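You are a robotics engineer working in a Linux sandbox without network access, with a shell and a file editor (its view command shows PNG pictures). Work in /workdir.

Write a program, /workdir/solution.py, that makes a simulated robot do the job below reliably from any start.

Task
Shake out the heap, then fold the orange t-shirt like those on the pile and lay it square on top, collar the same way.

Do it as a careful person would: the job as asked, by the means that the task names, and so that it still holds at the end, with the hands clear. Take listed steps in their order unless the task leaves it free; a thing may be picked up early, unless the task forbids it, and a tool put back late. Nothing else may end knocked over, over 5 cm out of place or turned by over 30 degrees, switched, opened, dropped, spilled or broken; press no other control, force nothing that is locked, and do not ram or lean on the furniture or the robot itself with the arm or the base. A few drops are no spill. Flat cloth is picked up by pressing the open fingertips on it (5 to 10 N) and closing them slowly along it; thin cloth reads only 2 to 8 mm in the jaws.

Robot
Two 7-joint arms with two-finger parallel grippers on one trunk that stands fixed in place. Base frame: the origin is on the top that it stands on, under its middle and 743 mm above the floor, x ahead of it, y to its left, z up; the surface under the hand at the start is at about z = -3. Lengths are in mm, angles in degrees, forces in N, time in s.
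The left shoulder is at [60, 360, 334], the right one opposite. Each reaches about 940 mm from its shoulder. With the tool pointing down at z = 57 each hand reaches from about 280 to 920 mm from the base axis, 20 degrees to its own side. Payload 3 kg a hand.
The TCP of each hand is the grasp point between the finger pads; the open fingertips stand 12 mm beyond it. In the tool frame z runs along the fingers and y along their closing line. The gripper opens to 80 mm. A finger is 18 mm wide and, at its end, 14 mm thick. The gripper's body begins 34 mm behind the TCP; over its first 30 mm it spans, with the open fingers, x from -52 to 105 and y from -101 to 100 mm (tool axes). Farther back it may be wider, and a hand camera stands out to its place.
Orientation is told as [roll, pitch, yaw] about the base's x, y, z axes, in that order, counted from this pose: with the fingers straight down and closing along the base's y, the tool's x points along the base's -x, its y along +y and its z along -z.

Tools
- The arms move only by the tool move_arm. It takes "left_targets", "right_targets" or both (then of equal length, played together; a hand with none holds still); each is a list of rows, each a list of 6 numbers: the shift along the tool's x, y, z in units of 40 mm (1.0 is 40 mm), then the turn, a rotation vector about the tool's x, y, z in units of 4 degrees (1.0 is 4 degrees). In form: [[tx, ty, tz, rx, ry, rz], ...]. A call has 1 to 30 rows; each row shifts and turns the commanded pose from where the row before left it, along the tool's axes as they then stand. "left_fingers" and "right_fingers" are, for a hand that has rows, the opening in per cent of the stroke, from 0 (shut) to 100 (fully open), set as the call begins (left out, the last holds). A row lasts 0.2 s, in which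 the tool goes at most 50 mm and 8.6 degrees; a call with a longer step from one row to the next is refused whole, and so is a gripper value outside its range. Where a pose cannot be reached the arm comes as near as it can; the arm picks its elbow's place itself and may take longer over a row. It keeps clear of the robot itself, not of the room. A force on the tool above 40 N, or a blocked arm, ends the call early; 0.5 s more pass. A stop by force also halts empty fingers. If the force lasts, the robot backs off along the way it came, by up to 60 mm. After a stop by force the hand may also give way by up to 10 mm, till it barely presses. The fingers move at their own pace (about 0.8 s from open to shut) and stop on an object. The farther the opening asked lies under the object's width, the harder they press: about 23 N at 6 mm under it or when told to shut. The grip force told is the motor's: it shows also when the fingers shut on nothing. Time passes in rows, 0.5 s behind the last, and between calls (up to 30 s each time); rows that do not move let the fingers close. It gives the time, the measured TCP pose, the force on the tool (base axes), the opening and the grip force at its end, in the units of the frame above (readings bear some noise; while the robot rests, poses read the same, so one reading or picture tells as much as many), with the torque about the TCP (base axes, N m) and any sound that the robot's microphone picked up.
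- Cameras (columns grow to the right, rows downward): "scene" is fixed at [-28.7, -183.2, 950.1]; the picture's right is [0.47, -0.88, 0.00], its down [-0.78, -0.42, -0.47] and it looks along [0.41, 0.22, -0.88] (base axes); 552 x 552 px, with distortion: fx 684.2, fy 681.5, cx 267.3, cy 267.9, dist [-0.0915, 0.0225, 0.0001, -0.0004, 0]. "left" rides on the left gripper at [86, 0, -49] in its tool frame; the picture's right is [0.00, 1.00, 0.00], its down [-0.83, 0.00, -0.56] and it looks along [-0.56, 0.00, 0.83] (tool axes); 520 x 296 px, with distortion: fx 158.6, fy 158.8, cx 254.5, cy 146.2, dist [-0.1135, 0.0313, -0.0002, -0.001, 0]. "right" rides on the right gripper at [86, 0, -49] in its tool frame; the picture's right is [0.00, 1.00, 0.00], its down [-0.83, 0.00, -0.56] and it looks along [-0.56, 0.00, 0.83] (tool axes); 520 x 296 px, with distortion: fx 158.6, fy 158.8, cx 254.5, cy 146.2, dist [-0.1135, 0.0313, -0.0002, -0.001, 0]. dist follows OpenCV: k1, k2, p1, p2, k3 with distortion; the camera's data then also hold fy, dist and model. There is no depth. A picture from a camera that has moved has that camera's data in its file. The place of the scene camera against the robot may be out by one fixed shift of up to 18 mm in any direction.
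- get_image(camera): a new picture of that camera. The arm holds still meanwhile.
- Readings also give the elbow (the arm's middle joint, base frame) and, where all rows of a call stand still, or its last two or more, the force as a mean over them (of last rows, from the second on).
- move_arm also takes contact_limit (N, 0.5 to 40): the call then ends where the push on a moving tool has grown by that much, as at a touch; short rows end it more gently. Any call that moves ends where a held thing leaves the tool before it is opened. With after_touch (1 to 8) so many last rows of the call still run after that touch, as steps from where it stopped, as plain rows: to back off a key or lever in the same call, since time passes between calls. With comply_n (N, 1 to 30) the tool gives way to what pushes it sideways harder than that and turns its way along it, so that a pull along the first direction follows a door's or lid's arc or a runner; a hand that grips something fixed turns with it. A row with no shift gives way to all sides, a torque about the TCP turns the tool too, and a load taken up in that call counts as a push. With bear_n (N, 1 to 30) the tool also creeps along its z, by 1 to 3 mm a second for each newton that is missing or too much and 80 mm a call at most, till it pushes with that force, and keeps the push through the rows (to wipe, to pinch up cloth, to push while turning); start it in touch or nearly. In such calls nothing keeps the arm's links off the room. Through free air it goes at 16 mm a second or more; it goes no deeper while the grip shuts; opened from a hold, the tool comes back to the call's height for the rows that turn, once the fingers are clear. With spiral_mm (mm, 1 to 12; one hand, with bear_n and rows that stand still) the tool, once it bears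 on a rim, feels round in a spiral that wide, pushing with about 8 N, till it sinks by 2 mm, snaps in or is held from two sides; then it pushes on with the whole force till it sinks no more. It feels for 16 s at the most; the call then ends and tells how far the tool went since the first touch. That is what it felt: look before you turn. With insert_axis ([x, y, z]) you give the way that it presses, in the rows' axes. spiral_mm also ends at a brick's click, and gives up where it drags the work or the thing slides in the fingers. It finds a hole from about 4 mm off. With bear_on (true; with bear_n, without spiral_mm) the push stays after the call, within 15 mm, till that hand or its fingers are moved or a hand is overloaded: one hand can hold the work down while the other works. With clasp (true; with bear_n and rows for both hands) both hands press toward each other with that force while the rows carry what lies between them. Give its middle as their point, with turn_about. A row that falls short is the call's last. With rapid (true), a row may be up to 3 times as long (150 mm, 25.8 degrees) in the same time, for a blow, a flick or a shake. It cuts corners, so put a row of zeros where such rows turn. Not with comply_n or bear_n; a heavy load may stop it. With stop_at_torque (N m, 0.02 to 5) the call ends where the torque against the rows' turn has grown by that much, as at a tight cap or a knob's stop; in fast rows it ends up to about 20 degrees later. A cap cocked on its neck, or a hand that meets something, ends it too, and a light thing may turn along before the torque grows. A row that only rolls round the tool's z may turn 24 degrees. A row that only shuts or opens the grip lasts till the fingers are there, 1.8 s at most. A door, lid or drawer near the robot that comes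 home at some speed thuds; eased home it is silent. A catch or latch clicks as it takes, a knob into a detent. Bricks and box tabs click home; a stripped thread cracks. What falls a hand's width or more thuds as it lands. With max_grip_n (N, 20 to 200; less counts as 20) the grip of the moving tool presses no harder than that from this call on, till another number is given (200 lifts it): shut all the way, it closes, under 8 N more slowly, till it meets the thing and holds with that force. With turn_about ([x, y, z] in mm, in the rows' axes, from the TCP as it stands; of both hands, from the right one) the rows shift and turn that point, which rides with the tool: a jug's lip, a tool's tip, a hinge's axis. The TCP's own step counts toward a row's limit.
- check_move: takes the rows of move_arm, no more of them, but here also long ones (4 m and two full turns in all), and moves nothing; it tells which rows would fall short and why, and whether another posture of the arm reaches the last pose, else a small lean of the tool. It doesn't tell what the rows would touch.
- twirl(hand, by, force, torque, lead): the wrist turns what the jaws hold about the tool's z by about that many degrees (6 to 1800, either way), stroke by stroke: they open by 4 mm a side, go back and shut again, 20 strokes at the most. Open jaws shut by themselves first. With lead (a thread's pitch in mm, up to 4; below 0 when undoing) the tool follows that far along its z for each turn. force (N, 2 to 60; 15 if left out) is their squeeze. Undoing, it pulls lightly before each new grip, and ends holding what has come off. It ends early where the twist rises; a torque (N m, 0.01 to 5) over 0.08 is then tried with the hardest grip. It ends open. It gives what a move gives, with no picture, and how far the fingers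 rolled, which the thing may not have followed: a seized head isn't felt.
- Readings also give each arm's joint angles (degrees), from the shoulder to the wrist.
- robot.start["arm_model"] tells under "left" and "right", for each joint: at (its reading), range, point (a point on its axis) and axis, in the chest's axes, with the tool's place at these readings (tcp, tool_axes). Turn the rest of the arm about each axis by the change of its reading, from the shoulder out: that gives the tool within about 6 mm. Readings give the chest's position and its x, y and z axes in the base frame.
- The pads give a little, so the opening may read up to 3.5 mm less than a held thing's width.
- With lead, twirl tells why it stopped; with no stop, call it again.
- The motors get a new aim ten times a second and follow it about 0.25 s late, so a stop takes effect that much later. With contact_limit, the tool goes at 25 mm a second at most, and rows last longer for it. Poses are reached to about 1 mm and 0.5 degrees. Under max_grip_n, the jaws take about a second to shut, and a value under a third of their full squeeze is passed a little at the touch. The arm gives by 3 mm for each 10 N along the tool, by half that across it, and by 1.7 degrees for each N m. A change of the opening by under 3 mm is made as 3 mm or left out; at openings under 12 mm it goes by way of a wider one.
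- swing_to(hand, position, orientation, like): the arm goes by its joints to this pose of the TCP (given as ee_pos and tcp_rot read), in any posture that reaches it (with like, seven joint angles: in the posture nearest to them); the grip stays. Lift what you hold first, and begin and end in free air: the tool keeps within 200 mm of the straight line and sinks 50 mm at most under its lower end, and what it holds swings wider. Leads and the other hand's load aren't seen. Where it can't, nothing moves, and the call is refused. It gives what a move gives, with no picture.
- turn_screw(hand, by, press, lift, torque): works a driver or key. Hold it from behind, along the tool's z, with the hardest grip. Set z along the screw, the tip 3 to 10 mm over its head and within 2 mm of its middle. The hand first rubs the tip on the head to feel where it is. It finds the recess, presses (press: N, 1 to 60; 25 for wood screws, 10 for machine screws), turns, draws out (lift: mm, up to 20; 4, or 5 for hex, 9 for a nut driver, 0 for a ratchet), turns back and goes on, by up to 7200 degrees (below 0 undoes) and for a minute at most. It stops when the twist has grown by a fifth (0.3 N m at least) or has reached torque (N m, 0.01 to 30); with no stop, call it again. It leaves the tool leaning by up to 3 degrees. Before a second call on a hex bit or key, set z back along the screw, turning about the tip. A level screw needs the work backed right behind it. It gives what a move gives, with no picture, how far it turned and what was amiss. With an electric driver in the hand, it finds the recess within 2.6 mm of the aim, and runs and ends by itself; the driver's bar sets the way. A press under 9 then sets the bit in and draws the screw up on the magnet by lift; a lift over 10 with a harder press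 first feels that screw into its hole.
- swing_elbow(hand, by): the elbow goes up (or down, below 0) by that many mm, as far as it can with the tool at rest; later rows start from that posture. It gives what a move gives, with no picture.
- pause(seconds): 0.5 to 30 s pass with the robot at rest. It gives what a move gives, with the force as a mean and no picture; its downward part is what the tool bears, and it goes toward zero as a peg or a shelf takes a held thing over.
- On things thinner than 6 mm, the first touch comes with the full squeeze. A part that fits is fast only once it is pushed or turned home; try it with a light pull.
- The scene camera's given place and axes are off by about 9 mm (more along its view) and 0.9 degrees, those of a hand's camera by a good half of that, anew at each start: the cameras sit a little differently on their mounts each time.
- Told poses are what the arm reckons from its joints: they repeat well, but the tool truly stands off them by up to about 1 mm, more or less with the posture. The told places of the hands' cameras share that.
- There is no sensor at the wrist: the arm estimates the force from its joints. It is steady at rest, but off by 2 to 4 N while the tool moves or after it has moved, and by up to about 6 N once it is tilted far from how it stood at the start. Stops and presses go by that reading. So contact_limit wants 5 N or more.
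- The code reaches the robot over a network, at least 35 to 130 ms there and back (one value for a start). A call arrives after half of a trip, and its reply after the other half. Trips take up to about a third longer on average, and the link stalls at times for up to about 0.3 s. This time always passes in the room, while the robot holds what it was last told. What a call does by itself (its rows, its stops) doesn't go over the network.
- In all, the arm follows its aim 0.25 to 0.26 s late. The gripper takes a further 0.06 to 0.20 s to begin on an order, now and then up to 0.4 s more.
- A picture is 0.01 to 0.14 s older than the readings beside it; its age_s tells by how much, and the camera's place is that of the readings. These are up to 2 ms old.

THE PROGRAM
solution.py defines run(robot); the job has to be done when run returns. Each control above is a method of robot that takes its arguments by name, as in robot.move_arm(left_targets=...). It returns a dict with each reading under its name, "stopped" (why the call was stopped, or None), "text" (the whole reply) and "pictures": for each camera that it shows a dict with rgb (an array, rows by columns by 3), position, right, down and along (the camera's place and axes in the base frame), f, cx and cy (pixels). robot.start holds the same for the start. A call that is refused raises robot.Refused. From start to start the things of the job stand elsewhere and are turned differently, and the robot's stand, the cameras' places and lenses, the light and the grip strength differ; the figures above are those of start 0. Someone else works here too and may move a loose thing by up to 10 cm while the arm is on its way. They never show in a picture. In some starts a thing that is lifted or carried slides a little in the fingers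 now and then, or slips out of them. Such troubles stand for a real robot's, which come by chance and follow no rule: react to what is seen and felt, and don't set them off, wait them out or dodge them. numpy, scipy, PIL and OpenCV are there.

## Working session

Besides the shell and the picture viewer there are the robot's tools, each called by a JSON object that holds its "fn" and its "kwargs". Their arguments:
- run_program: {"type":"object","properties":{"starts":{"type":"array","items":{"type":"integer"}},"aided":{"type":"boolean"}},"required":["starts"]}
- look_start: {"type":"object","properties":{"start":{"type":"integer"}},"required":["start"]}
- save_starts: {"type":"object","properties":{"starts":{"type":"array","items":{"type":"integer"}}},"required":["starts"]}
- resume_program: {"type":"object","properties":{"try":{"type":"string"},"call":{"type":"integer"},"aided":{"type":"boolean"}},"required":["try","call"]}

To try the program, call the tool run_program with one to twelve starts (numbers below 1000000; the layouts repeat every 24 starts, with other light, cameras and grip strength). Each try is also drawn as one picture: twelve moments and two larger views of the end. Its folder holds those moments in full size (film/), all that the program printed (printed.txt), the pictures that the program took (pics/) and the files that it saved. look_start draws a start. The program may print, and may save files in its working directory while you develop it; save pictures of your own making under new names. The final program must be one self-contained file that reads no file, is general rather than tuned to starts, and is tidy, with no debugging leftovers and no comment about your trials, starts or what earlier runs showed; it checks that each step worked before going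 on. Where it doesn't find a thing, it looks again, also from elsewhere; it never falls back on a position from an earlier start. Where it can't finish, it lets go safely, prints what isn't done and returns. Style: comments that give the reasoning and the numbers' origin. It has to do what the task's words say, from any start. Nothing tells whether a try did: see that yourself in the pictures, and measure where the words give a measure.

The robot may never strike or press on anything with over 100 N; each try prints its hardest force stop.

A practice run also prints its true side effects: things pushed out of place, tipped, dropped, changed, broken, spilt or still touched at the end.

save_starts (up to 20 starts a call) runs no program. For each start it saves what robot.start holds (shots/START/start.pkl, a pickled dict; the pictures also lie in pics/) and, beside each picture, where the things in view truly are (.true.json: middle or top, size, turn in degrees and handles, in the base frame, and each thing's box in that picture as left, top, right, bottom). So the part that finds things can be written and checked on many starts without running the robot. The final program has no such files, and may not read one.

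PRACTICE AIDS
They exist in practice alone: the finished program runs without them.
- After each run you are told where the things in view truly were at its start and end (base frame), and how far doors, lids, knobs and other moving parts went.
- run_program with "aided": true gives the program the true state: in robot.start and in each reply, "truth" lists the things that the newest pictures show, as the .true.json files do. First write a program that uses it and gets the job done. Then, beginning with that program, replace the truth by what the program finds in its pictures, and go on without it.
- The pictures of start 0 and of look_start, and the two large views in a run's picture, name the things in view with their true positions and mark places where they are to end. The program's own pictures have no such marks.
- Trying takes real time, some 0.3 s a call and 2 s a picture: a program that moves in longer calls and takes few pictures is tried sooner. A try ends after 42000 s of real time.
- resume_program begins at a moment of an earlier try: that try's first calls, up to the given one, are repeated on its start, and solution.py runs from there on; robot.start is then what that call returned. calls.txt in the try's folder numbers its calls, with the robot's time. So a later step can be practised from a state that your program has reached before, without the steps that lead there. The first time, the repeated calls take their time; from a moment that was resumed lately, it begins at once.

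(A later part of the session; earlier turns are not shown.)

```bash
cd /workdir && cat dev/hook.py dev/h2.py; cat dev/fk.py; cat dev/ed.py; ls; ls dev | tr '\n' ' '
```

```text
# ======== dev only
import os, pickle, time, traceback
_T0=time.time(); _LOG=open('log.txt','w',buffering=1); _N=[0]; _TRUTH={}
def log(*a): _LOG.write(f'[{time.time()-_T0:.0f}s] '+' '.join(map(str,a))+'\n')
def startno(): return int(os.getcwd().split('start')[-1].split('_')[0])
np.set_printoptions(precision=1,suppress=True,linewidth=200)
_play=Arms.play
def _play2(self,rows,opening=None,**o):
    try: return _play(self,rows,opening,**o)
    finally:
        r=self.reading
        who=[f.name for f in traceback.extract_stack()[:-1] if 'follow' not in f.name][-2:]
        log(f"t={r['t']}",'>'.join(who[:2]),len(next(iter(rows.values()))),opening,{k:v for k,v in o.items() if k!='rapid'} or '',(r['stopped'] or '')[:90],*[f"{h[0]}:{np.round(self.pose(h),1).tolist()} F{r[h+'_contact_force']} w{r[h+'_gripper_width']} J{np.int32(r[h+'_joint angles'][:4])}" for h in rows])
Arms.play=_play2
_follow=Arms.follow
def _follow2(self,ways,*a,**k):
    try: return _follow(self,ways,*a,**k)
    except Trouble as e:
        log('FAIL',e,{h:np.array(w,ndmin=2)[-1] for h,w in ways.items()},self.reading['text'].replace('\n',' | ')); raise
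Arms.follow=_follow2
def _picture(self,hand):
    r=self.robot.get_image(camera=hand)
    for t in r.get('truth') or []: _TRUTH['shirt' if t['name']=='orange t-shirt' else 'pile' if t['centre'][2]>15 else 'low']=t
    return r['pictures'][hand]
Job.picture=_picture
_look=Job.look
def _look2(self,*a,**k):
    _TRUTH.pop('shirt',None)
    c=_look(self,*a,**k); dump(self); return c
def dump(self):
    _N[0]+=1
    pickle.dump(dict(views=[(v.picture,vars(v.camera)) for v in self.views],cams={h:vars(c) for h,c in self.cameras.items()},table=(self.table.origin,self.table.angle),pile=(self.room.pile.origin,self.room.pile.angle),z=self.table_z,truth=dict(_TRUTH),t=self.arms.reading['t']),open(f'look{_N[0]:02d}.pkl','wb'))
    t=_TRUTH.get('shirt')
    log('LOOK',_N[0],t and (t['own_corners'],t['neck'],t['lies_open'],t['top_z']))
Job.look=_look2
def state():
    t=_TRUTH.get('shirt'); return t and t['lies_open']
def _can(self,ways):
    try: t=self.robot.check_move(**{hand+"_targets":self.rows(hand,w) for hand,w in self.in_steps(ways).items()})['text']
    except self.robot.Refused as e: t='REFUSED '+str(e)
    ok=t.startswith("every row is in reach")
    if not ok: log('CHECK',t[:300].replace('\n',' | '),{h:np.round(w).tolist() for h,w in ways.items()})
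    return ok
Arms.can_follow=_can
def restore(job,f):
    d=pickle.load(open('/workdir/runs/'+f,'rb')); job.cameras={}
    for h,c in d['cams'].items(): job.cameras[h]=HandCamera.__new__(HandCamera); job.cameras[h].__dict__.update(c)
    job.table,job.table_z=Frame(*d['table']),d['z']; job.room=Room(job.table,Frame(*d['pile'])); job.touches=[d['z']+13]; _TRUTH.update(d['truth'])
_S=[0]
def snap(job,cams,name):
    for c in cams:
        _S[0]+=1; im=job.robot.get_image(camera=c)['pictures'][c]['rgb']
        cv2.imwrite(f'snap{_S[0]:02d}_{name}_{c[0]}.png',np.ascontiguousarray(np.array(im,np.uint8)[...,::-1]))
_run=run
def run(robot):
    try: _run(robot)
    except Exception as e: log(traceback.format_exc()); print('CRASH',repr(e))
def why(room,ways):
    W={hand: np.array(ways.get(hand, PARKED[hand][None]),ndmin=2) for hand in HANDS}
    c=dict(zip('jointL mastL selfL jointR mastR selfR arms'.split(),clearances(W)))
    for h,w in ways.items():
        c['pile'+h[0]]=room.over_pile(w); c['fing'+h[0]]=room.fingers(w[:1])
        sp=norm(elbow_and_wrist(h,w)[1]-SHOULDER[h]); c['far'+h[0]]=WRIST_SPAN[1]-sp-.01; c['near'+h[0]]=sp-WRIST_SPAN[0]-.01
    return ' '.join(f'{k}@{v.argmin()}={v.min():.0f}' for k,v in sorted(c.items(),key=lambda kv:kv[1].min())[:3])

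# ======== dev only: variants, logging of truth, experiments
_n=startno()//24
TOP=(0,-5)[_n%2]
log('VARIANT',TOP)
def quad(self,tag):
    t=_TRUTH.get('shirt')
    if not t: return
    q=np.array(t['corners'])[:,:2]; neck=np.array(t['neck'][:2]); m=q.mean(0)
    f=Frame(m,angle_of(neck-m)); l=f.to_local(q); q=q[[(l@d).argmax() for d in ((-1,1),(-1,-1),(1,1),(1,-1))]]
    p=_TRUTH.get('pile'); P=Frame(p['centre'][:2],p['yaw']+90) if p else self.room.pile
    log(tag,np.int32(P.to_local(q)).tolist(),'neck',np.int32(P.to_local(neck)),'own',np.int32(P.to_local(np.array(t['own_corners'])[:,:2])).tolist(),'top',t['top_z'],'pile',np.append(*self.room.pile.offset_of(P)))
_inspect=Job.inspect
def _inspect2(self,spot):
    try: c,p=_inspect(self,spot)
    finally: quad(self,'QUAD')
    e=self.room.pile.to_local(c.edge); log('EXT',e.min(0),e.max(0),'frame',np.append(*self.room.pile.offset_of(p))); return c,p
Job.inspect=_inspect2
def side_tug(room,cloth,side,by):
    pile=room.pile; edge=cloth.edge_from(pile,(62,0),(0,side))
    path=pile.to_base(edge+np.outer((-END_BITE/2,by/2-END_BITE/2,by-END_BITE/2),(0,side))); a=pile.angle-90*side
    return pull_plans(room,path,ON_PILE+np.array([4,8,0]),a,a)
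def push(self,cloth,side):
    pile=self.room.pile; e=pile.to_local(cloth.edge); out=e[e[:,1]*side>max(e[:,1]*side)-8]; x=np.clip(out[:,0].mean()-10,-70,70); y=max(e[:,1]*side)
    xy=pile.to_base([(x,side*v) for v in (y+25,max(y+5,134),128,104,130)]); z=FINGERTIP+PILE_HEIGHT+np.array([-10,-10,4,7,12])
    ways=self.get_ready([(self.room.margin(w),w) for w in self.room.manned(hold(abreast(xy,0,0),z,[pile.angle]*5))])
    if ways:
        self.arms.follow(part(ways,0),GENTLE,30); self.arms.follow(part(ways,slice(1,None)),30); self.arms.rise(ways,150)
_stack=Job.stack
def _stack2(self,guess):
    r=_stack(self,guess); cloth,packet=self.result; log('DONE',r)
    if r<45:
        def sides():
            e=self.room.pile.to_local(cloth.edge); e=e[e[:,0]>0,1]; return e.max(),-e.min()
        l,rr=sides()
        if abs(l-rr)>16:
            log('SIDETUG',l,rr)
            with self.attempt('side tug'): self.pull(side_tug(self.room,cloth,1 if l<rr else -1,abs(l-rr)/2+4))
            cloth,packet=self.inspect(self.room.pile.origin)
        for side in (1,-1):
            if sides()[side<0]>116:
                log('PUSH',side,sides())
                with self.attempt('push'): push(self,cloth,side)
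                cloth,packet=self.inspect(self.room.pile.origin)
    if startno() in TAKE_OFF:
        log('TAKEOFF'); self.take_off(self.heap); self.look(self.last_seen)
    return r
Job.stack=_stack2
ALLOWANCES=(15,); TAKE_OFF=(352,357)
import sys,re,glob,pickle; sys.path.insert(0,'/workdir/dev')
from sol import *
M=pickle.load(open('/workdir/shots/300/start.pkl','rb'))['arm_model']
def fk(h,q):
    m=M[h]; P=np.array(m['point']+[m['tcp']]); A=np.array(m['axis']); T=np.array(m['tool_axes']).T
    for i in range(7):
        R=Rotation.from_rotvec(unit(A[i])*(q[i]-m['at'][i]),degrees=True).as_matrix()
        P[i+1:]=(P[i+1:]-P[i])@R.T+P[i]; A[i+1:]=A[i+1:]@R.T; T=R@T
    return P+(0,0,334),A,T
def swings(pat):
    for f in glob.glob(pat):
        for m in re.finditer(r'swing (left|right) \[([^\]]*)\] [\d.]+ \[([^\]]*)\] None',open(f).read()):
            yield m[1],np.array(m[2].split(),float),np.array(m[3].split(','),float)
def plays(pat,who=''):
    for f in sorted(glob.glob(pat)):
        for l in open(f):
            if '] t=' in l and re.search(who,l.split()[2]):
                for m in re.finditer(r'([lr]):\[([^\]]*)\] F\[[^\]]*\] w\S+ J\[([^\]]*)\]',l):
                    yield {'l':'left','r':'right'}[m[1]],np.array(m[2].split(','),float),np.array(m[3].split()+[0]*3,float)
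def swivel(h,P):
    out=unit(P[4]-SHOULDER[h]); up=unit(UP-out*out[2]); e=P[3]-SHOULDER[h]
    return np.degrees(np.arctan2(e@np.cross(up,out),e@up))*SIDE[h]
def step(h,q,g,n=3):
    q=q.copy()
    for _ in range(n):
        P,A,T=fk(h,q); J=np.vstack([np.cross(A,P[7]-P[:7]).T/1000,A.T])
        q+=np.degrees(J.T@np.linalg.solve(J@J.T+1e-4*np.eye(6),np.append((g[:3]-P[7])/1000,Rotation.from_matrix(tool_axes(g)@T.T).as_rotvec())))
    return q
def real_shape(h,q):
    P,A,T=fk(h,q); e,w,s=P[3],P[4],SHOULDER[h]
    b=[(P[7]+T@x[:3],x[3]) for x in HAND_BALLS]+[(w+k*(e-w)+a*A[5],r) for k,a,r in FOREARM_BALLS]+[(e+k*(s-e)+a*A[3],r) for k,a,r in UPPER_ARM_BALLS]+[(s-230*UP,105)]
    return np.array([x[0] for x in b]),np.array([x[1] for x in b],float)
def stepped(ways):
    legs=np.array([np.diff(w,axis=0) for w in ways.values()]); L=np.maximum(norm(legs[...,:3]),7.5*norm(legs[...,3:])).max(0)+1e-6
    marks=np.concatenate([k+np.arange(1,n+1)/n for k,n in enumerate(np.ceil(L/(L.sum()/(30-len(L)))))]); return {h:along_way(w,marks) for h,w in ways.items()},marks-1
def sub(f,a,b):
    s=open(f).read(); assert a in s,(f,a); open(f,'w').write(s.replace(a,b))
def between(f,a,b,new):
    s=open(f).read(); i=s.index(a); j=s.index(b,i) if b else len(s); open(f,'w').write(s[:i]+new+s[j:])
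B,A,V,S,P,J=['/workdir/src/'+n+'.py' for n in ('10_base','20_arms','30_vision','35_shirt','40_plan','50_job')]
R='/workdir/src/37_relief.py'
__pycache__
dev
pics
runs
shots
solution.py
src
src_old1
start0
view
build.sh col.py colours.pkl dry.py dry0.py e1.py e10.py e11.py e12.py e13.py e14.py e15.py e2.py e3.py e4.py e5.py e6.py e7.py e8.py e9.py ed.py ends.py fake.py fing.py fk.py folds.py geo.py h2.py hang.py hook.py judge.py lay.pkl lays.py lg.sh lib0.py lib1.py mos.py near.pkl orth.py pw.py res.sh rows.py sheet.py show.py sim.py simhook.py simshow.py snaps.py sol.py st.py t1.py t10.py t11.py t12.py t13.py t14.py t15.py t16.py t17.py t18.py t19.py t2.py t20.py t21.py t22.py t23.py t24.py t25.py t26.py t27.py t3.py t30.py t31.py t32.py t33.py t34.py t35.py t36.py t37.py t38.py t39.py t4.py t40.py t41.py t42.py t43.py t44.py t5.py t6.py t7.py t8.py t9.py tile.py vs.py 
```

```bash
cd /workdir; cat dev/sim.py dev/simhook.py; cat dev/t44.py; ls runs | tail -14
```

```text
# offline: kinematic robot + idealised cloth, to test the planners on all layouts
import sys,os,time,pickle; sys.path.insert(0,'/workdir/dev')
from fake import Fake
import numpy as np
def go(n):
    os.makedirs(f'/tmp/f_start{n}',exist_ok=True); os.chdir(f'/tmp/f_start{n}')
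    src=open('/workdir/dev/sol.py').read()+open('/workdir/dev/hook.py').read()+open('/workdir/dev/simhook.py').read()
    open('s.py','w').write(src); g={}; exec(compile(src,f'/tmp/f_start{n}/s.py','exec'),g); t=time.time(); g['run'](Fake(int(n)%24))
    return '%s %ds '%(n,time.time()-t)+' '.join(g['OUT'])
if __name__=='__main__':
    from multiprocessing import Pool
    for r in Pool(2).imap(go,sys.argv[1:]): print(r)

TR=[]; OUT=[]; ST={}; RNG=np.random.default_rng(startno())
def print(*a): OUT.append('<'+' '.join(map(str,a)).split(':')[-1][:30]+'>') if 'is folded and lies' not in a[0] else 0
_log=log
def log(*a):
    _log(*a)
    if a[0]=='READY': OUT.append(traceback.extract_stack()[-4].name[:2]+str(a[1]))
def dump(s): pass
def _survey(self):
    to,ta,po,pa=pickle.load(open('/workdir/dev/lay.pkl','rb'))[startno()%24]
    self.table=Frame(to,ta); self.room=Room(self.table,Frame(po,pa)); self.last_seen=np.array([300.,0]); self.cameras={h:None for h in HANDS}
    import json; c=json.load(open(f'/workdir/shots/{startno()%24}/pics/000_scene.true.json'))['things'][0]['centre'][:2]
    ST.update(pts=c+Grid((0,0),90,3).xy.reshape(-1,2),front=False)
Job.survey=_survey; View=lambda *a:None; Job.check_pile=lambda *a:None
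find_print=lambda v,z,g,r:g.moved(RNG.normal(size=2)*3,RNG.normal())
def _lk(self,spot,closely=False):
    self.view_closely(spot) if closely else self.view_widely(spot)
    g=Grid(self.table.origin,760,3); m=np.zeros(g.shape,bool); m[tuple(np.int32(g.index(ST['pts']).round()).T)]=1; m=~opened(~m,3)
    ot=depth_in_box(self.table.to_local(g.xy),TABLE_SIZE); m&=ot>-5; c=Cloth(g,m,m*1.,ot); c.shows_print=lambda:ST['front']; TR.append(('c',c.edge)); pickle.dump(TR,open('tr.pkl','wb')); return c
Job.look=_lk
def pts(shape): return shape.grid.xy[shape.depth_map>0]
_see=Job.see
def _see2(self,shape,guess): ST.update(pts=guess.to_base(pts(shape)),front=False); return _see(self,shape,guess)
Job.see=_see2
_sl=Job.shake_and_lay
def _sl2(self,ways,opening):
    _sl(self,ways,opening); W=list(ways.values()); m=np.mean(W,0); f=Frame(m[-2,:2],angle_of(m[-1,:2]-m[-2,:2])); OUT[-1]={60:'T',50:'E',40:'G'}[opening]+OUT[-1][2:]
    if opening==60:
        s=Shape(np.array([[15,10],[-380,90],[-530,RNG.uniform(-60,60)],[-400,-90],[15,-10.]])); ST.update(pts=f.to_base(pts(s)),front=False); return
    if opening==50:
        a,b=np.array([[345,-250],[345,250.]]) if RNG.random()<.25 else np.array([[10,167],[350,-250.]])[::RNG.choice([1,-1])]
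        if (FLAT.middle-a)@heading(angle_of(a-b)-90)>0: a,b=a*MIRROR,b*MIRROR
        ST['front']=RNG.random()<.5
    else:
        W.sort(key=lambda w:-f.to_local(w[-2,:2])[1]); P=pts(FLAT); P=P[(FLAT.depth(P)<24)&((abs(P[:,1])>120)&(abs(P[:,0]-180)>130))]
        a,b=(P[norm(ST['lie'].place(P)-w[0,:2]).argmin()] for w in W)
        if (FLAT.middle-a)@heading(angle_of(a-b)-90)>0: a,b=a*MIRROR,b*MIRROR; ST['front']=not ST['front']
        OUT[-1]+='hds'[int(a[0]>200)+int(b[0]>200)]
    t=angle_of(a-b)-90; t=t if opening==50 or OUT[-1][-1]!='d' else 95*np.sign(wrap(t)); fr=f.moved(*Frame((a+b)/2,t).offset_of(Frame((0,0),0)))
    ST['lie']=Lie([*fr.to_base(FLAT.middle),fr.angle,t,(a-FLAT.middle)@heading(t) if opening==50 else 999]); ST['pts']=ST['lie'].place(pts(FLAT))
Job.shake_and_lay=_sl2

_gr=Job.get_ready
def get_ready(self,*a,**k):
    w=_gr(self,*a,**k)
    if w: TR.append(('w',w))
    return w
Job.get_ready=get_ready
def _insp(self,spot):
    self.scan(spot); g=ST['guess'].moved(RNG.normal(size=2)*3,RNG.normal()); ST['k']=ST.get('k',0)+(misplacement(g,self.room.pile)<45)
    G=Grid(spot,260,2.5); o=PACKET.outline.copy(); o[0]+=(10,15) if ST['k']==1 else 0; o[3]+=(10,-12) if 0<ST['k']<3 else 0
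    m=G.fill(g.to_base(o)); return Cloth(G,m,m*1.,m+99.),g
Job.inspect=_insp
def _keep(f):
    def g(*a,**k):
        r=f(*a,**k)
        if r: ST['guess']=r
        return r
    return g
for n in ('fold_up','bring_nearer','pull'): setattr(Job,n,_keep(getattr(Job,n)))
from fk import *
o=[]
for f in sorted(glob.glob('/workdir/runs/04*/log.txt')):
    for m in re.finditer(r'ELBOW (\w+) \[([^\]]*)\].*\n.* elbow \S+ \[([^\]]*)\]',open(f).read()):
        o.append(tuple(int(swivel(m[1],fk(m[1],np.array(x.split(','),float))[0])) for x in (m[2],m[3])))
print(len(o),sorted(set(o))[::2])
042_start269
042_start274
043_start341
043_start343
043_start347
043_start351
043_start352
043_start357
043_start360
043_start361
043_start369
043_start374
043_start378
043_start382
```

```bash
cd /workdir && python3 -c "
import pickle,numpy as np
L=pickle.load(open('dev/lay.pkl','rb'))
for k in range(24):
    to,ta,po,pa=L[k]; print(k,np.int32(to),int(ta),'pile',np.int32(po),int(pa)%360)
"; for s in 341 351 374 352; do echo == $s; grep -n -A400 'QUAD' runs/043_start$s/log.txt | grep -E 'QUAD|EXT|READY|SETBACK|pile |FAIL|CHECK|carry>|rehearse' | cut -c1-230 | head -22; done
```

```text
0 [ 330 -220] 146 pile [ 526 -571] 33
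1 [270  90] 52 pile [602 194] 150
2 [320 -30] 104 pile [454 356] 210
3 [320 130] 35 pile [677 173] 140
4 [270 100] 39 pile [592 191] 108
5 [110   0] 40 pile [-211  -65] 322
6 [300 110] 42 pile [583 147] 150
7 [ 280 -180] 136 pile [ 435 -476] 67
8 [210  50] 84 pile [398 250] 190
9 [190  70] 88 pile [338 277] 206
10 [330 140] 36 pile [698 130] 120
11 [180  30] 31 pile [-190  -75] 290
12 [270 180] 41 pile [582 227] 146
13 [360 160] 33 pile [652 106] 146
14 [ 20 -20] 37 pile [-316  -53] 303
15 [120  20] 42 pile [-260  -53] 326
16 [140  20] 45 pile [-156 -139] 306
17 [160  10] 42 pile [-201 -164] 322
18 [160   0] 47 pile [-196 -147] 329
19 [180 130] 84 pile [400 371] 152
20 [240 -50] 95 pile [380 246] 170
21 [190 120] 102 pile [301 408] 206
22 [100 -50] 44 pile [-186 -156] 346
23 [ 270 -100] 136 pile [ 332 -363] 38
== 341
172:[1596s] QUAD [[515, 590], [472, 397], [724, 529], [684, 364]] neck [695 458] own [[674, 430], [680, 428], [598, 420], [604, 428]] top 34.0 pile [-1.5 -0.5 -0.2]
173-[1596s] EXT [474.5 362.1] [722.2 585.2] frame [609.3 465.8 -12.2]
178-[1605s] pile (array([-1.5, -0.3]), -0.005689308155410799)
196-[1646s] t=339.1 get_ready>rehearse 30 None   r:[-25.5, -223.9, 389.7, 41.3, -9.8, -10.7] F[-0.8, -1.2, 0.0] w79.9 J[ 77 -87  30 158] l:[101.1, -104.5, 390.1, -137.2, -9.8, -16.2] F[2.2, 2.6, -0.6] w79.7 J[ 38 -13  36 121]
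197-[1650s] t=344.7 get_ready>rehearse 25 None   r:[-267.0, -120.2, 86.3, 47.4, -8.9, -6.4] F[-0.2, -1.2, 1.4] w79.9 J[ 55 -67 101 143] l:[-123.1, -35.7, 136.0, -166.2, -29.2, -64.8] F[1.0, 3.9, -1.3] w79.7 J[ 55  45  46 113]
198-[1654s] t=351.3 rehearse>retrace 30 None   r:[77.8, -202.5, 407.6, 34.8, -8.5, -12.9] F[-1.4, -1.3, -0.8] w79.9 J[ 74 -77  14 159] l:[216.4, -96.5, 408.0, -142.2, -11.2, -9.1] F[1.4, 1.5, -2.5] w79.7 J[ 35 -11  28 118]
199-[1657s] t=355.9 rehearse>retrace 16 None   r:[514.1, -155.1, 309.8, 39.9, -12.3, -1.4] F[-1.5, -1.2, -1.5] w79.9 J[ 72 -18 -48 139] l:[647.5, -45.9, 310.8, -140.3, -12.5, 0.2] F[1.0, 1.5, -1.5] w79.7 J[22 35 13 71]
202-[1660s] t=361.6 rehearse>approach 2 None   r:[421.8, -38.9, 123.5, 40.0, -12.8, -4.5] F[-1.7, -1.8, 0.6] w79.9 J[ 56   9 -15 148] l:[550.4, 68.3, 123.1, -140.2, -13.1, 4.5] F[1.5, 1.7, -1.7] w79.7 J[ 13  23  14 122]
203-[1660s] READY -19 ['right', 'left'] pilel@8=-17 arms@7=10 mastL@7=10
207-[1770s] t=370.2 carry>pinch 2 0 {'max_grip_n': 20}  r:[428.0, -48.1, 14.2, 40.2, -12.9, -4.7] F[-1.5, -2.9, 3.7] w14.6 J[ 53  30 -13 144] l:[557.4, 60.3, 12.8, -140.1, -12.7, 4.8] F[2.2, 1.4, 4.0] w14.6 J[ 14  38  14 117]
210-[1904s] t=378.7 carry>bear 30 None   r:[25.2, -209.7, 398.4, 37.9, -8.8, -12.1] F[-1.0, -1.4, -0.9] w7.6 J[ 61 -89  29 158] l:[158.9, -103.1, 398.4, -139.9, -10.4, -12.6] F[2.4, 1.4, -3.0] w7.4 J[ 37 -12  31 119]
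211-[1926s] t=380.5 carry>bear 6 None   r:[-127.1, -245.2, 368.7, 47.4, -11.1, -7.8] F[-0.7, -0.7, -0.7] w7.4 J[ 90 -84  42 155] l:[-13.3, -114.8, 369.3, -131.6, -8.6, -23.5] F[0.7, 0.8, -1.4] w7.2 J[ 44 -10  42 121]
212-[1929s] pile (array([-0.1, -1.6]), 0.4812339465291302)
213-[1985s] t=385.3 carry>bear 19 None   r:[-190.7, -188.4, 186.5, 44.9, -7.5, -18.3] F[0.2, 0.5, 0.1] w7.4 J[ 72 -66  78 153] l:[-74.1, -60.3, 185.0, -144.2, -4.4, -48.8] F[0.0, 0.2, 0.0] w7.0 J[ 50  21  45 125]
215-[2122s] t=394.1 carry>release 10 32   r:[-317.8, -77.8, 116.1, 48.6, -12.3, -15.1] F[-1.5, -0.6, 0.3] w31.7 J[ 43 -70  99 125] l:[-138.5, -56.3, 193.9, -148.8, -40.3, -57.0] F[-0.2, 2.8, -2.6] w31.9 J[ 39  32  58 127]
230:[2145s] QUAD [[-30, 107], [-56, -84], [158, 113], [148, -109]] neck [151   1] own [[141, 48], [145, -54], [80, -56], [114, -38]] top 79.0 pile [ 0.  -0.2 -0.2]
231-[2145s] EXT [ -97.1 -107.1] [171.7 115. ] frame [58.1  3.6 -4.7]
235-[2148s] READY 13 ['right'] fingr@0=-232 mastR@2=17 piler@10=78
255:[2368s] QUAD [[-102, 93], [-112, -93], [96, 122], [109, -103]] neck [114  12] own [[113, 57], [106, -47], [24, -54], [57, -32]] top 81.0 pile [-0.8 -0.8 -0.2]
256-[2368s] EXT [-119.6 -102.6] [125.3 131. ] frame [8.9 0.7 0.9]
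264-[2381s] READY 25 ['left'] fingl@0=-134 mastL@2=27 jointL@5=70
293:[2605s] QUAD [[-112, 112], [-118, -83], [91, 127], [103, -96]] neck [109  19] own [[108, 64], [103, -46], [21, -53], [49, -26]] top 68.0 pile [-1.4 -0.  -0.2]
== 351
203:[1606s] QUAD [[552, 541], [507, 350], [759, 480], [706, 305]] neck [734 380] own [[702, 362], [723, 391], [555, 368], [628, 377]] top 36.0 pile [-3.3 -0.2 -0.2]
204-[1606s] EXT [502.3 299.9] [755.6 542.1] frame [640.1 414.4 -15.6]
208-[1615s] pile (array([-1.5, -0.3]), -0.0972331718469377)
226-[1673s] t=405.6 get_ready>rehearse 30 None   r:[-68.2, -222.0, 384.0, 215.6, 8.4, 8.0] F[0.8, 0.6, -0.8] w80.0 J[ 80 -84  34 156] l:[71.9, -116.8, 386.7, -139.1, -14.1, -16.1] F[-0.1, -0.4, 0.7] w79.9 J[ 40 -13  37 122]
227-[1678s] t=412.2 get_ready>rehearse 30 None   r:[-282.4, -109.4, 97.9, 218.9, 3.6, 10.0] F[0.4, 3.2, 0.0] w80.0 J[ 49 -72  97 137] l:[-129.9, -37.5, 136.4, -156.3, -21.5, -65.9] F[1.0, 0.2, 3.0] w79.9 J[ 62  38  38 116]
228-[1678s] t=413.0 get_ready>rehearse 1 None   r:[-289.6, -98.8, 83.9, 219.3, 5.5, 8.7] F[0.5, 1.6, 0.5] w80.0 J[ 48 -73  99 136] l:[-136.6, -31.1, 130.0, -158.4, -18.6, -65.1] F[1.1, -0.6, 2.8] w79.9 J[ 64  38  37 116]
229-[1682s] t=419.6 rehearse>retrace 30 None   r:[-119.5, -232.1, 374.6, 216.8, 8.1, 7.3] F[0.7, 0.1, 0.2] w80.0 J[ 82 -84  40 153] l:[16.5, -123.0, 375.7, -136.8, -14.5, -18.1] F[-2.2, -0.5, 0.9] w79.9 J[ 43 -13  40 123]
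230-[1686s] t=425.4 rehearse>retrace 22 None   r:[464.2, -152.0, 309.3, 220.5, 11.0, 3.0] F[0.7, 1.1, 0.0] w80.0 J[ 62 -23 -34 146] l:[596.2, -41.7, 306.0, -139.3, -12.9, -1.4] F[-1.5, -1.2, 0.5] w79.9 J[21 26 14 86]
233-[1690s] t=430.9 rehearse>approach 2 None   r:[368.3, -36.7, 121.0, 220.6, 12.9, 4.5] F[0.9, 1.6, -0.7] w80.0 J[ 63   6 -18 154] l:[497.1, 73.2, 121.7, -139.5, -13.0, 4.4] F[1.0, -0.5, 0.2] w79.9 J[ 13  17  17 132]
234-[1690s] READY -20 ['right', 'left'] pilel@10=-13 piler@9=4 mastL@6=12
238-[1791s] t=439.0 carry>pinch 2 0 {'max_grip_n': 20}  r:[374.6, -45.0, 14.2, 220.6, 13.2, 4.7] F[0.6, 3.1, 2.8] w20.9 J[ 65  28 -21 149] l:[504.1, 66.0, 12.1, -139.4, -13.0, 5.0] F[0.1, -0.1, 4.1] w20.8 J[ 15  34  15 127]
242-[1937s] t=448.1 carry>bear 30 None   r:[-15.7, -208.8, 395.0, 213.5, 7.8, 7.6] F[1.6, 1.8, 0.2] w7.2 J[ 69 -87  29 157] l:[124.3, -111.3, 394.4, -141.7, -14.0, -13.5] F[0.5, 0.1, 0.4] w6.3 J[ 40 -12  32 120]
243-[1958s] t=450.0 carry>bear 6 None   r:[-171.0, -241.6, 365.2, 219.1, 8.4, 7.8] F[1.5, 2.5, 0.4] w7.2 J[ 82 -83  47 149] l:[-36.9, -129.6, 365.5, -134.6, -14.6, -20.8] F[-0.1, -0.2, 1.0] w6.3 J[ 47 -10  42 123]
244-[1961s] pile (array([-0.7,  4.3]), 0.5735430165343018)
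245-[2040s] t=456.9 carry>bear 30 None   r:[-211.1, -191.8, 201.1, 216.7, -3.5, 16.8] F[3.7, 3.4, -0.1] w7.2 J[ 67 -68  74 152] l:[-79.1, -79.6, 200.8, -135.8, -31.8, -63.2] F[-1.0, -2.6, 2.6] w6.3 J[ 48  25  40 124]
246-[2065s] t=458.8 carry>bear 6 None   r:[-224.2, -176.2, 183.1, 216.2, -5.2, 18.0] F[3.8, 5.0, 1.0] w7.0 J[ 61 -66  79 149] l:[-91.6, -66.1, 183.7, -141.9, -35.0, -73.0] F[-1.4, -3.7, 2.5] w6.3 J[ 51  36  40 116]
248-[2197s] t=466.9 carry>release 14 32   r:[-335.0, -48.3, 92.8, 219.9, 11.0, 15.3] F[1.2, 1.2, -0.6] w32.5 J[ 35 -77 100 117] l:[-152.9, -46.8, 159.8, -157.2, -35.1, -61.0] F[-0.1, -0.3, 1.1] w32.3 J[ 32  69  72 120]
249-[2197s] SETBACK , approached as far as the arm can: row 13 (row 13: the arm would meet the other arm; short by 10.0 mm and 0.0 degrees)
257-[2199s] t=469.9 carry>release 8 32   r:[-335.0, -47.8, 95.3, 220.0, 11.1, 15.3] F[1.5, 1.7, 0.1] w32.5 J[ 31 -62 107 119] l:[-153.0, -46.6, 159.7, -157.1, -35.1, -61.0] F[-0.1, -0.2, 1.3] w32.3 J[ 32  69  72 120]
258-[2199s] SETBACK , approached as far as the arm can: row 1 (row 1: the arm would meet the other arm; short by 4.0 mm and 0.0 degrees)
266-[2201s] t=472.5 carry>release 8 32   r:[-334.9, -47.9, 96.5, 220.0, 11.1, 15.3] F[1.9, 2.3, -0.3] w32.5 J[ 31 -62 107 119] l:[-153.0, -46.7, 159.7, -157.1, -35.1, -61.0] F[-0.2, -0.2, 1.4] w32.3 J[ 32  69  72 120]
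267-[2201s] SETBACK , approached as far as the arm can: row 1 (row 1: the arm would meet the other arm; short by 4.0 mm and 0.0 degrees)
== 374
231:[1909s] QUAD [[351, 692], [364, 494], [557, 687], [575, 522]] neck [572 595] own [[550, 586], [546, 623], [404, 553], [470, 548]] top 41.0 pile [-2.5 -0.4 -0.1]
232-[1909s] EXT [346.5 496. ] [583.7 690.4] frame [471.9 596.9   2.7]
241-[1924s] pile (array([-0.7, -0.1]), -0.17590689917852842)
260-[1962s] CHECK left hand would fall short: row 15, 16 (row 15: the arm would meet the other arm; short by 49.0 mm and 7.0 degrees; another posture of the arm reaches the last pose) | right hand would fall short: row 16 (row 16:
265-[1967s] CHECK left hand would fall short: row 16 (row 16: the arm would meet the other arm; short by 63.0 mm and 10.0 degrees; another posture of the arm reaches the last pose) {'right': [[309.0, -82.0, 16.0, 215.0, 7.0, 4.0],
270-[1979s] CHECK left hand would fall short: row 15 (row 15: the arm would meet the other arm; short by 52.0 mm and 4.0 degrees; another posture of the arm reaches the last pose) | right hand would fall short: row 15 (row 15: the
275-[1984s] CHECK left hand would fall short: row 15 (row 15: the arm would meet the other arm; short by 23.0 mm and 3.0 degrees; another posture of the arm reaches the last pose) | right hand would fall short: row 15 (row 15: the
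280-[1993s] CHECK left hand would fall short: row 15 (row 15: the arm would meet the other arm; short by 33.0 mm and 5.0 degrees; another posture of the arm reaches the last pose) | right hand would fall short: row 16 (row 16: the
285-[1998s] CHECK right hand would fall short: row 21 (row 21: the arm would meet the other arm; short by 22.0 mm and 1.0 degrees; another posture of the arm reaches the last pose) {'right': [[309.0, -82.0, 16.0, 35.0, -7.0, -4.0]
290-[2009s] CHECK left hand would fall short: row 16, 17, 18, 19 (row 16: the arm would meet the other arm; short by 24.0 mm and 4.0 degrees; another posture of the arm reaches the last pose) | right hand would fall short: row 17 
295-[2014s] CHECK left hand would fall short: row 16, 17, 18, 19, 20 (row 16: the arm would meet the other arm; short by 39.0 mm and 5.0 degrees; another posture of the arm reaches the last pose) {'right': [[309.0, -82.0, 16.0, 21
309-[2048s] CHECK left hand would fall short: row 10 (row 10: the arm would meet the other arm; short by 38.0 mm and 3.0 degrees; another posture of the arm reaches the last pose) | right hand would fall short: row 10 (row 10: the
314-[2054s] CHECK left hand would fall short: row 11, 12 (row 11: the arm would meet the other arm; short by 36.0 mm and 5.0 degrees; another posture of the arm reaches the last pose) | right hand would fall short: row 12 (row 12:
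319-[2064s] CHECK left hand would fall short: row 11 (row 11: the arm would meet the other arm; short by 60.0 mm and 8.0 degrees; another posture of the arm reaches the last pose) {'right': [[309.0, -82.0, 16.0, 36.0, -9.0, -4.0],
324-[2069s] CHECK left hand would fall short: row 11 (row 11: the arm would meet the other arm; short by 53.0 mm and 8.0 degrees; another posture of the arm reaches the last pose) | right hand would fall short: row 12 (row 12: the
329-[2079s] CHECK left hand would fall short: row 16 (row 16: the arm would meet the other arm; short by 23.0 mm and 3.0 degrees; another posture of the arm reaches the last pose) {'right': [[309.0, -82.0, 16.0, 215.0, 9.0, 4.0], 
334-[2083s] CHECK left hand would fall short: row 16, 17, 18, 19 (row 16: the arm would meet the other arm; short by 7.0 mm and 1.0 degrees; another posture of the arm reaches the last pose) {'right': [[309.0, -82.0, 16.0, 215.0, 
336-[2085s] CHECK left hand would fall short: row 15 (row 15: the arm would meet the other arm; short by 39.0 mm and 6.0 degrees; another posture of the arm reaches the last pose) {'right': [[309.0, -82.0, 16.0, 215.0, 9.0, 4.0], 
341-[2089s] CHECK left hand would fall short: row 15 (row 15: the arm would meet the other arm; short by 54.0 mm and 9.0 degrees; another posture of the arm reaches the last pose) {'right': [[309.0, -82.0, 16.0, 215.0, 7.0, 4.0], 
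358-[2117s] CHECK left hand would fall short: row 15 (row 15: the arm would meet the other arm; short by 12.0 mm and 2.0 degrees; another posture of the arm reaches the last pose) {'right': [[309.0, -82.0, 16.0, 35.0, -4.0, -4.0],
363-[2121s] CHECK left hand would fall short: row 16 (row 16: the arm would meet the other arm; short by 13.0 mm and 2.0 degrees; another posture of the arm reaches the last pose) {'right': [[309.0, -82.0, 16.0, 35.0, -6.0, -4.0],
368-[2130s] CHECK left hand would fall short: row 17, 18 (row 17: the arm would meet the other arm; short by 51.0 mm and 1.0 degrees; another posture of the arm reaches the last pose) {'right': [[309.0, -82.0, 16.0, 215.0, 4.0, 4.
== 352
291:[2497s] QUAD [[158, 920], [206, 727], [362, 955], [416, 774]] neck [400 845] own [[366, 866], [398, 822], [270, 884], [302, 870]] top 37.0 pile [-2.2  2.2  0.3]
292-[2497s] EXT [147.4 733.6] [404.9 961.4] frame [286.1 848.1  13.6]
297-[2506s] pile (array([-0.5,  0.1]), -0.08435624162098065)
314-[2552s] READY -25 ['left'] fingl@0=144 farl@0=153 jointL@0=153
331:[2670s] QUAD [[136, 952], [142, 752], [345, 944], [354, 751]] neck [355 827] own [[329, 856], [351, 807], [238, 893], [267, 873]] top 37.0 pile [-1.7  2.1  0.4]
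332-[2670s] EXT [117.8 751.3] [361.9 954.9] frame [243.7 855.3   2.3]
338-[2679s] pile (array([-0.1, -0.5]), -0.23015431949204412)
356-[2730s] CHECK left hand would fall short: row 11, 12, 13, 14 (row 11: the arm would meet the other arm; short by 59.0 mm and 9.0 degrees; another posture of the arm reaches the last pose) {'right': [[475.0, 122.0, 19.0, 218.0,
361-[2735s] CHECK left hand would fall short: row 11, 12 (row 11: the arm would meet the other arm; short by 66.0 mm and 12.0 degrees; another posture of the arm reaches the last pose) {'right': [[475.0, 122.0, 19.0, 218.0, 13.0, 
367-[2748s] CHECK left hand would fall short: row 16, 17 (row 16: the arm would meet the other arm; short by 8.0 mm and 8.0 degrees; another posture of the arm reaches the last pose) {'right': [[475.0, 122.0, 19.0, 38.0, -13.0, -4
372-[2753s] CHECK left hand would fall short: row 16 (row 16: the arm would meet the other arm; short by 8.0 mm and 8.0 degrees; another posture of the arm reaches the last pose) {'right': [[475.0, 122.0, 19.0, 38.0, -13.0, -4.0],
377-[2763s] t=663.0 get_ready>rehearse 30 None   r:[141.6, -137.5, 483.3, 64.1, 38.4, -53.6] F[-1.9, 2.0, -1.1] w79.9 J[ 68 -33  25 134] l:[290.2, -45.2, 484.0, 23.2, 21.6, -14.3] F[0.7, 0.2, 2.5] w79.9 J[ 22 -25  23 123]
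378-[2767s] t=669.8 get_ready>rehearse 30 None   r:[-233.3, -355.0, 352.7, 39.6, -24.2, 28.5] F[-0.6, -1.5, 0.1] w79.9 J[128 -89  59 157] l:[-90.6, -255.0, 351.8, -52.0, 9.7, -51.4] F[-1.2, 4.0, 2.1] w79.9 J[ 47   6  52 120]
379-[2771s] t=676.4 get_ready>rehearse 30 None   r:[-258.5, -320.5, 226.9, 49.0, 52.7, -36.2] F[0.0, 0.3, -2.6] w79.9 J[104  -9  42 150] l:[-117.3, -219.4, 227.1, -20.8, 58.4, -30.8] F[-0.5, 1.3, 0.0] w79.9 J[ 48  24  50 123]
380-[2776s] t=683.0 get_ready>rehearse 30 None   r:[-297.2, -266.2, 162.9, 58.9, 84.9, -69.3] F[-2.7, 2.4, -2.2] w79.9 J[117  44  34 110] l:[-153.2, -169.3, 167.3, 12.2, 88.0, 18.1] F[-1.7, 1.9, 1.4] w79.9 J[ 48  46  46 117]
381-[2780s] t=688.5 get_ready>rehearse 24 None   r:[-339.0, -204.8, 91.3, 45.1, 7.8, -18.0] F[0.4, 1.0, -0.4] w79.9 J[130  14  23 140] l:[-189.4, -118.6, 107.2, 16.6, 62.7, 34.9] F[-0.2, 0.5, 2.3] w79.9 J[ 62  41  39 119]
382-[2784s] t=695.1 rehearse>retrace 30 None   r:[-288.4, -278.6, 178.1, 239.3, 79.0, 97.3] F[-3.4, 0.1, -3.3] w79.9 J[118  49  41 107] l:[-145.8, -179.1, 180.5, -176.2, 87.2, -173.1] F[-3.1, 2.3, 0.2] w79.9 J[ 46  48  47 117]
383-[2789s] t=702.0 rehearse>retrace 30 None   r:[-253.3, -327.2, 235.3, 45.9, 37.9, -23.6] F[-2.3, 1.5, -3.6] w79.9 J[112 -30  39 159] l:[-110.9, -227.4, 235.5, -26.0, 49.3, -38.6] F[-1.4, 1.7, 0.9] w79.9 J[ 46  22  54 124]
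384-[2793s] t=708.6 rehearse>retrace 30 None   r:[-204.3, -340.9, 406.9, 45.6, -21.9, 22.3] F[-1.9, -2.0, 0.6] w79.9 J[128 -85  45 155] l:[-61.7, -241.3, 406.1, -49.0, 9.5, -38.6] F[-1.0, 0.8, 2.8] w79.9 J[ 42  -1  52 116]
385-[2797s] t=715.3 rehearse>retrace 30 None   r:[243.6, -102.9, 449.4, 59.3, 30.4, -45.4] F[-3.8, 0.9, -1.4] w79.9 J[129 -33 -39 128] l:[388.7, -7.8, 451.2, 28.4, 20.2, -10.7] F[-0.9, 0.9, 0.6] w79.9 J[ 14 -16  22 119]
386-[2799s] t=718.9 rehearse>retrace 15 None   r:[564.2, 4.3, 314.4, 41.4, -9.3, -5.6] F[-1.3, -1.4, -2.6] w79.9 J[146 -41 -94 109] l:[702.8, 108.3, 314.8, 37.7, 14.4, -1.3] F[1.5, 1.5, 1.3] w79.9 J[ 8 32 13 75]
389-[2803s] t=725.1 rehearse>approach 2 None   r:[475.8, 121.8, 128.4, 37.9, -12.9, -4.5] F[-1.6, -0.5, -0.2] w79.9 J[ 58  27  -8 117] l:[608.6, 226.4, 128.4, 38.0, 13.0, -4.5] F[0.1, 1.3, 0.7] w79.9 J[  0  22  11 120]
```

```bash
cd /workdir && cat dev/fake.py; grep -h "\] pile " runs/04[123]_*/log.txt | sed 's/.*pile //' | awk '{print ($1=="None")?"None":"seen"}' | sort | uniq -c; for s in 361 357; do grep -E "SWING" runs/043_start$s/log.txt | cut -c1-200 | head -4; done; grep -h -A1 "carry>bear" runs/04[123]_*/log.txt | grep "pile " | cut -c1-80
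```

```text
# kinematic stand-in for the robot, to catch errors offline
import sys,pickle,numpy as np
from scipy.spatial.transform import Rotation as Rot
sys.path.insert(0,'/workdir/dev')
from geo import *
class Fake:
    class Refused(Exception): pass
    def __init__(s,n):
        s.start=pickle.load(open(f'/workdir/shots/{n}/start.pkl','rb')); s.r=dict(s.start); P=survey(n)
        s.pics={'left':[P[i] for i in (0,2,4)],'right':[P[i] for i in (1,3,5)]}; s.k={'left':0,'right':0}
    def get_image(s,camera):
        import os
        if camera=='scene': return {'pictures':s.start['pictures']}
        if os.environ.get('LOOK'): return {'pictures':{camera:pickle.load(open('/workdir/runs/'+os.environ['LOOK'],'rb'))['views'][camera=='right'][0]}}
        k=s.k[camera]; s.k[camera]+=1
        return {'pictures':{camera:s.pics[camera][k if k<3 else 0]}}
    def check_move(s,**a): return {'text':'every row is in reach'}
    def swing_elbow(s,hand,by): return s.r
    def swing_to(s,hand,position,orientation,like):
        r=s.r=dict(s.r); r[hand+'_ee_pos']=position; r[hand+'_tcp_rot']=orientation; return r
    def move_arm(s,**a):
        r=s.r=dict(s.r); D=np.diag([-1.,1,-1]); lim=3 if a.get('rapid') else 1
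        for h in('left','right'):
            if h+'_targets' not in a: continue
            p=np.array(r[h+'_ee_pos']); R=Rot.from_euler('xyz',r[h+'_tcp_rot'],degrees=True).as_matrix()@D
            for row in np.array(a[h+'_targets'],float):
                if np.linalg.norm(row[:3])*40>50*lim or np.linalg.norm(row[3:])*4>8.6*lim: raise s.Refused(str(row))
                p=p+R@row[:3]*40; R=R@Rot.from_rotvec(row[3:]*4,degrees=True).as_matrix()
            n=len(a[h+'_targets']); p[2]=max(p[2],11)
            r[h+'_ee_pos']=p.round(1).tolist(); r[h+'_tcp_rot']=Rot.from_matrix(R@D).as_euler('xyz',degrees=True).tolist()
            r[h+'_contact_force']=[0,0,7*(p[2]<12)]
            if h+'_fingers' in a: r[h+'_gripper_width']=max(4,a[h+'_fingers']*.8)
        r['t']=round(r['t']+n*.2+.6,1)
        return r
if __name__=='__main__':
    import os,time
    for n in sys.argv[1:]:
        os.makedirs(f'/tmp/f_start{n}',exist_ok=True); os.chdir(f'/tmp/f_start{n}')
        g={}; exec(compile(open('/workdir/solution.py').read(),'/workdir/solution.py','exec'),g); t=time.time(); print(n,end=' '); g['run'](Fake(int(n)%24)); print(round(time.time()-t,1))
    266 None
    312 seen
[1193s] SWING left [ 248.  -302.   123.  -148.4    0.6    0. ] it found no way there; nothing moved
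[1194s] SWING left [ 248.  -302.   123.  -148.4    0.6    0. ] it found no way there; nothing moved
[1196s] SWING left [ 248.  -302.   123.  -148.4    0.6    0. ] it found no way there; nothing moved
[1198s] SWING left [ 248.  -302.   123.  -136.9  -17.2    0. ] it found no way there; nothing moved
[1094s] SWING right [194.  410.  117.  -27.3   7.5   1.2] it found no way there; nothing moved
[1098s] SWING right [194.  410.  117.  -27.3   7.5   1.2] it found no way there; nothing moved
[1099s] SWING right [194.  410.  117.  -27.3   7.5   1.2] it found no way there; nothing moved
[1702s] SWING left [ 236.  -259.   115.4 -145.7    0.     0. ] it found no way there; nothing moved
[3845s] pile None
[3480s] pile (array([ 3.9, -6.6]), 0.869762554538795)
[3615s] pile None
[2811s] pile None
[3172s] pile None
[2819s] pile None
[2660s] pile (array([ 0. , -2.5]), -1.2529257041166488)
[2994s] pile (array([ 2.5, -2.3]), 0.6688462723712973)
[4350s] pile (array([0.8, 1.2]), 0.18573716938632856)
[2553s] pile (array([ 5.5, -1.9]), 0.7021461787379337)
[3961s] pile (array([ 3.7, -4.9]), 0.7440172636859756)
[4599s] pile (array([-1.9,  4. ]), 11.722455277976621)
[2959s] pile None
[2690s] pile None
[2527s] pile (array([6.7, 5.7]), 0.7705755830288297)
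[1929s] pile (array([-0.1, -1.6]), 0.4812339465291302)
[2444s] pile (array([ 1.5, -2.8]), 0.5394829399407399)
[2987s] pile (array([ 2.1, -2.1]), 0.8834285025532154)
[1961s] pile (array([-0.7,  4.3]), 0.5735430165343018)
[3065s] pile (array([-0.9,  2.1]), 1.3649489195530577)
[2466s] pile (array([ 2.9, -3.9]), 1.9888385486951847)
[3220s] pile None
[2338s] pile (array([-1.4,  3. ]), 0.8565289989307416)
```

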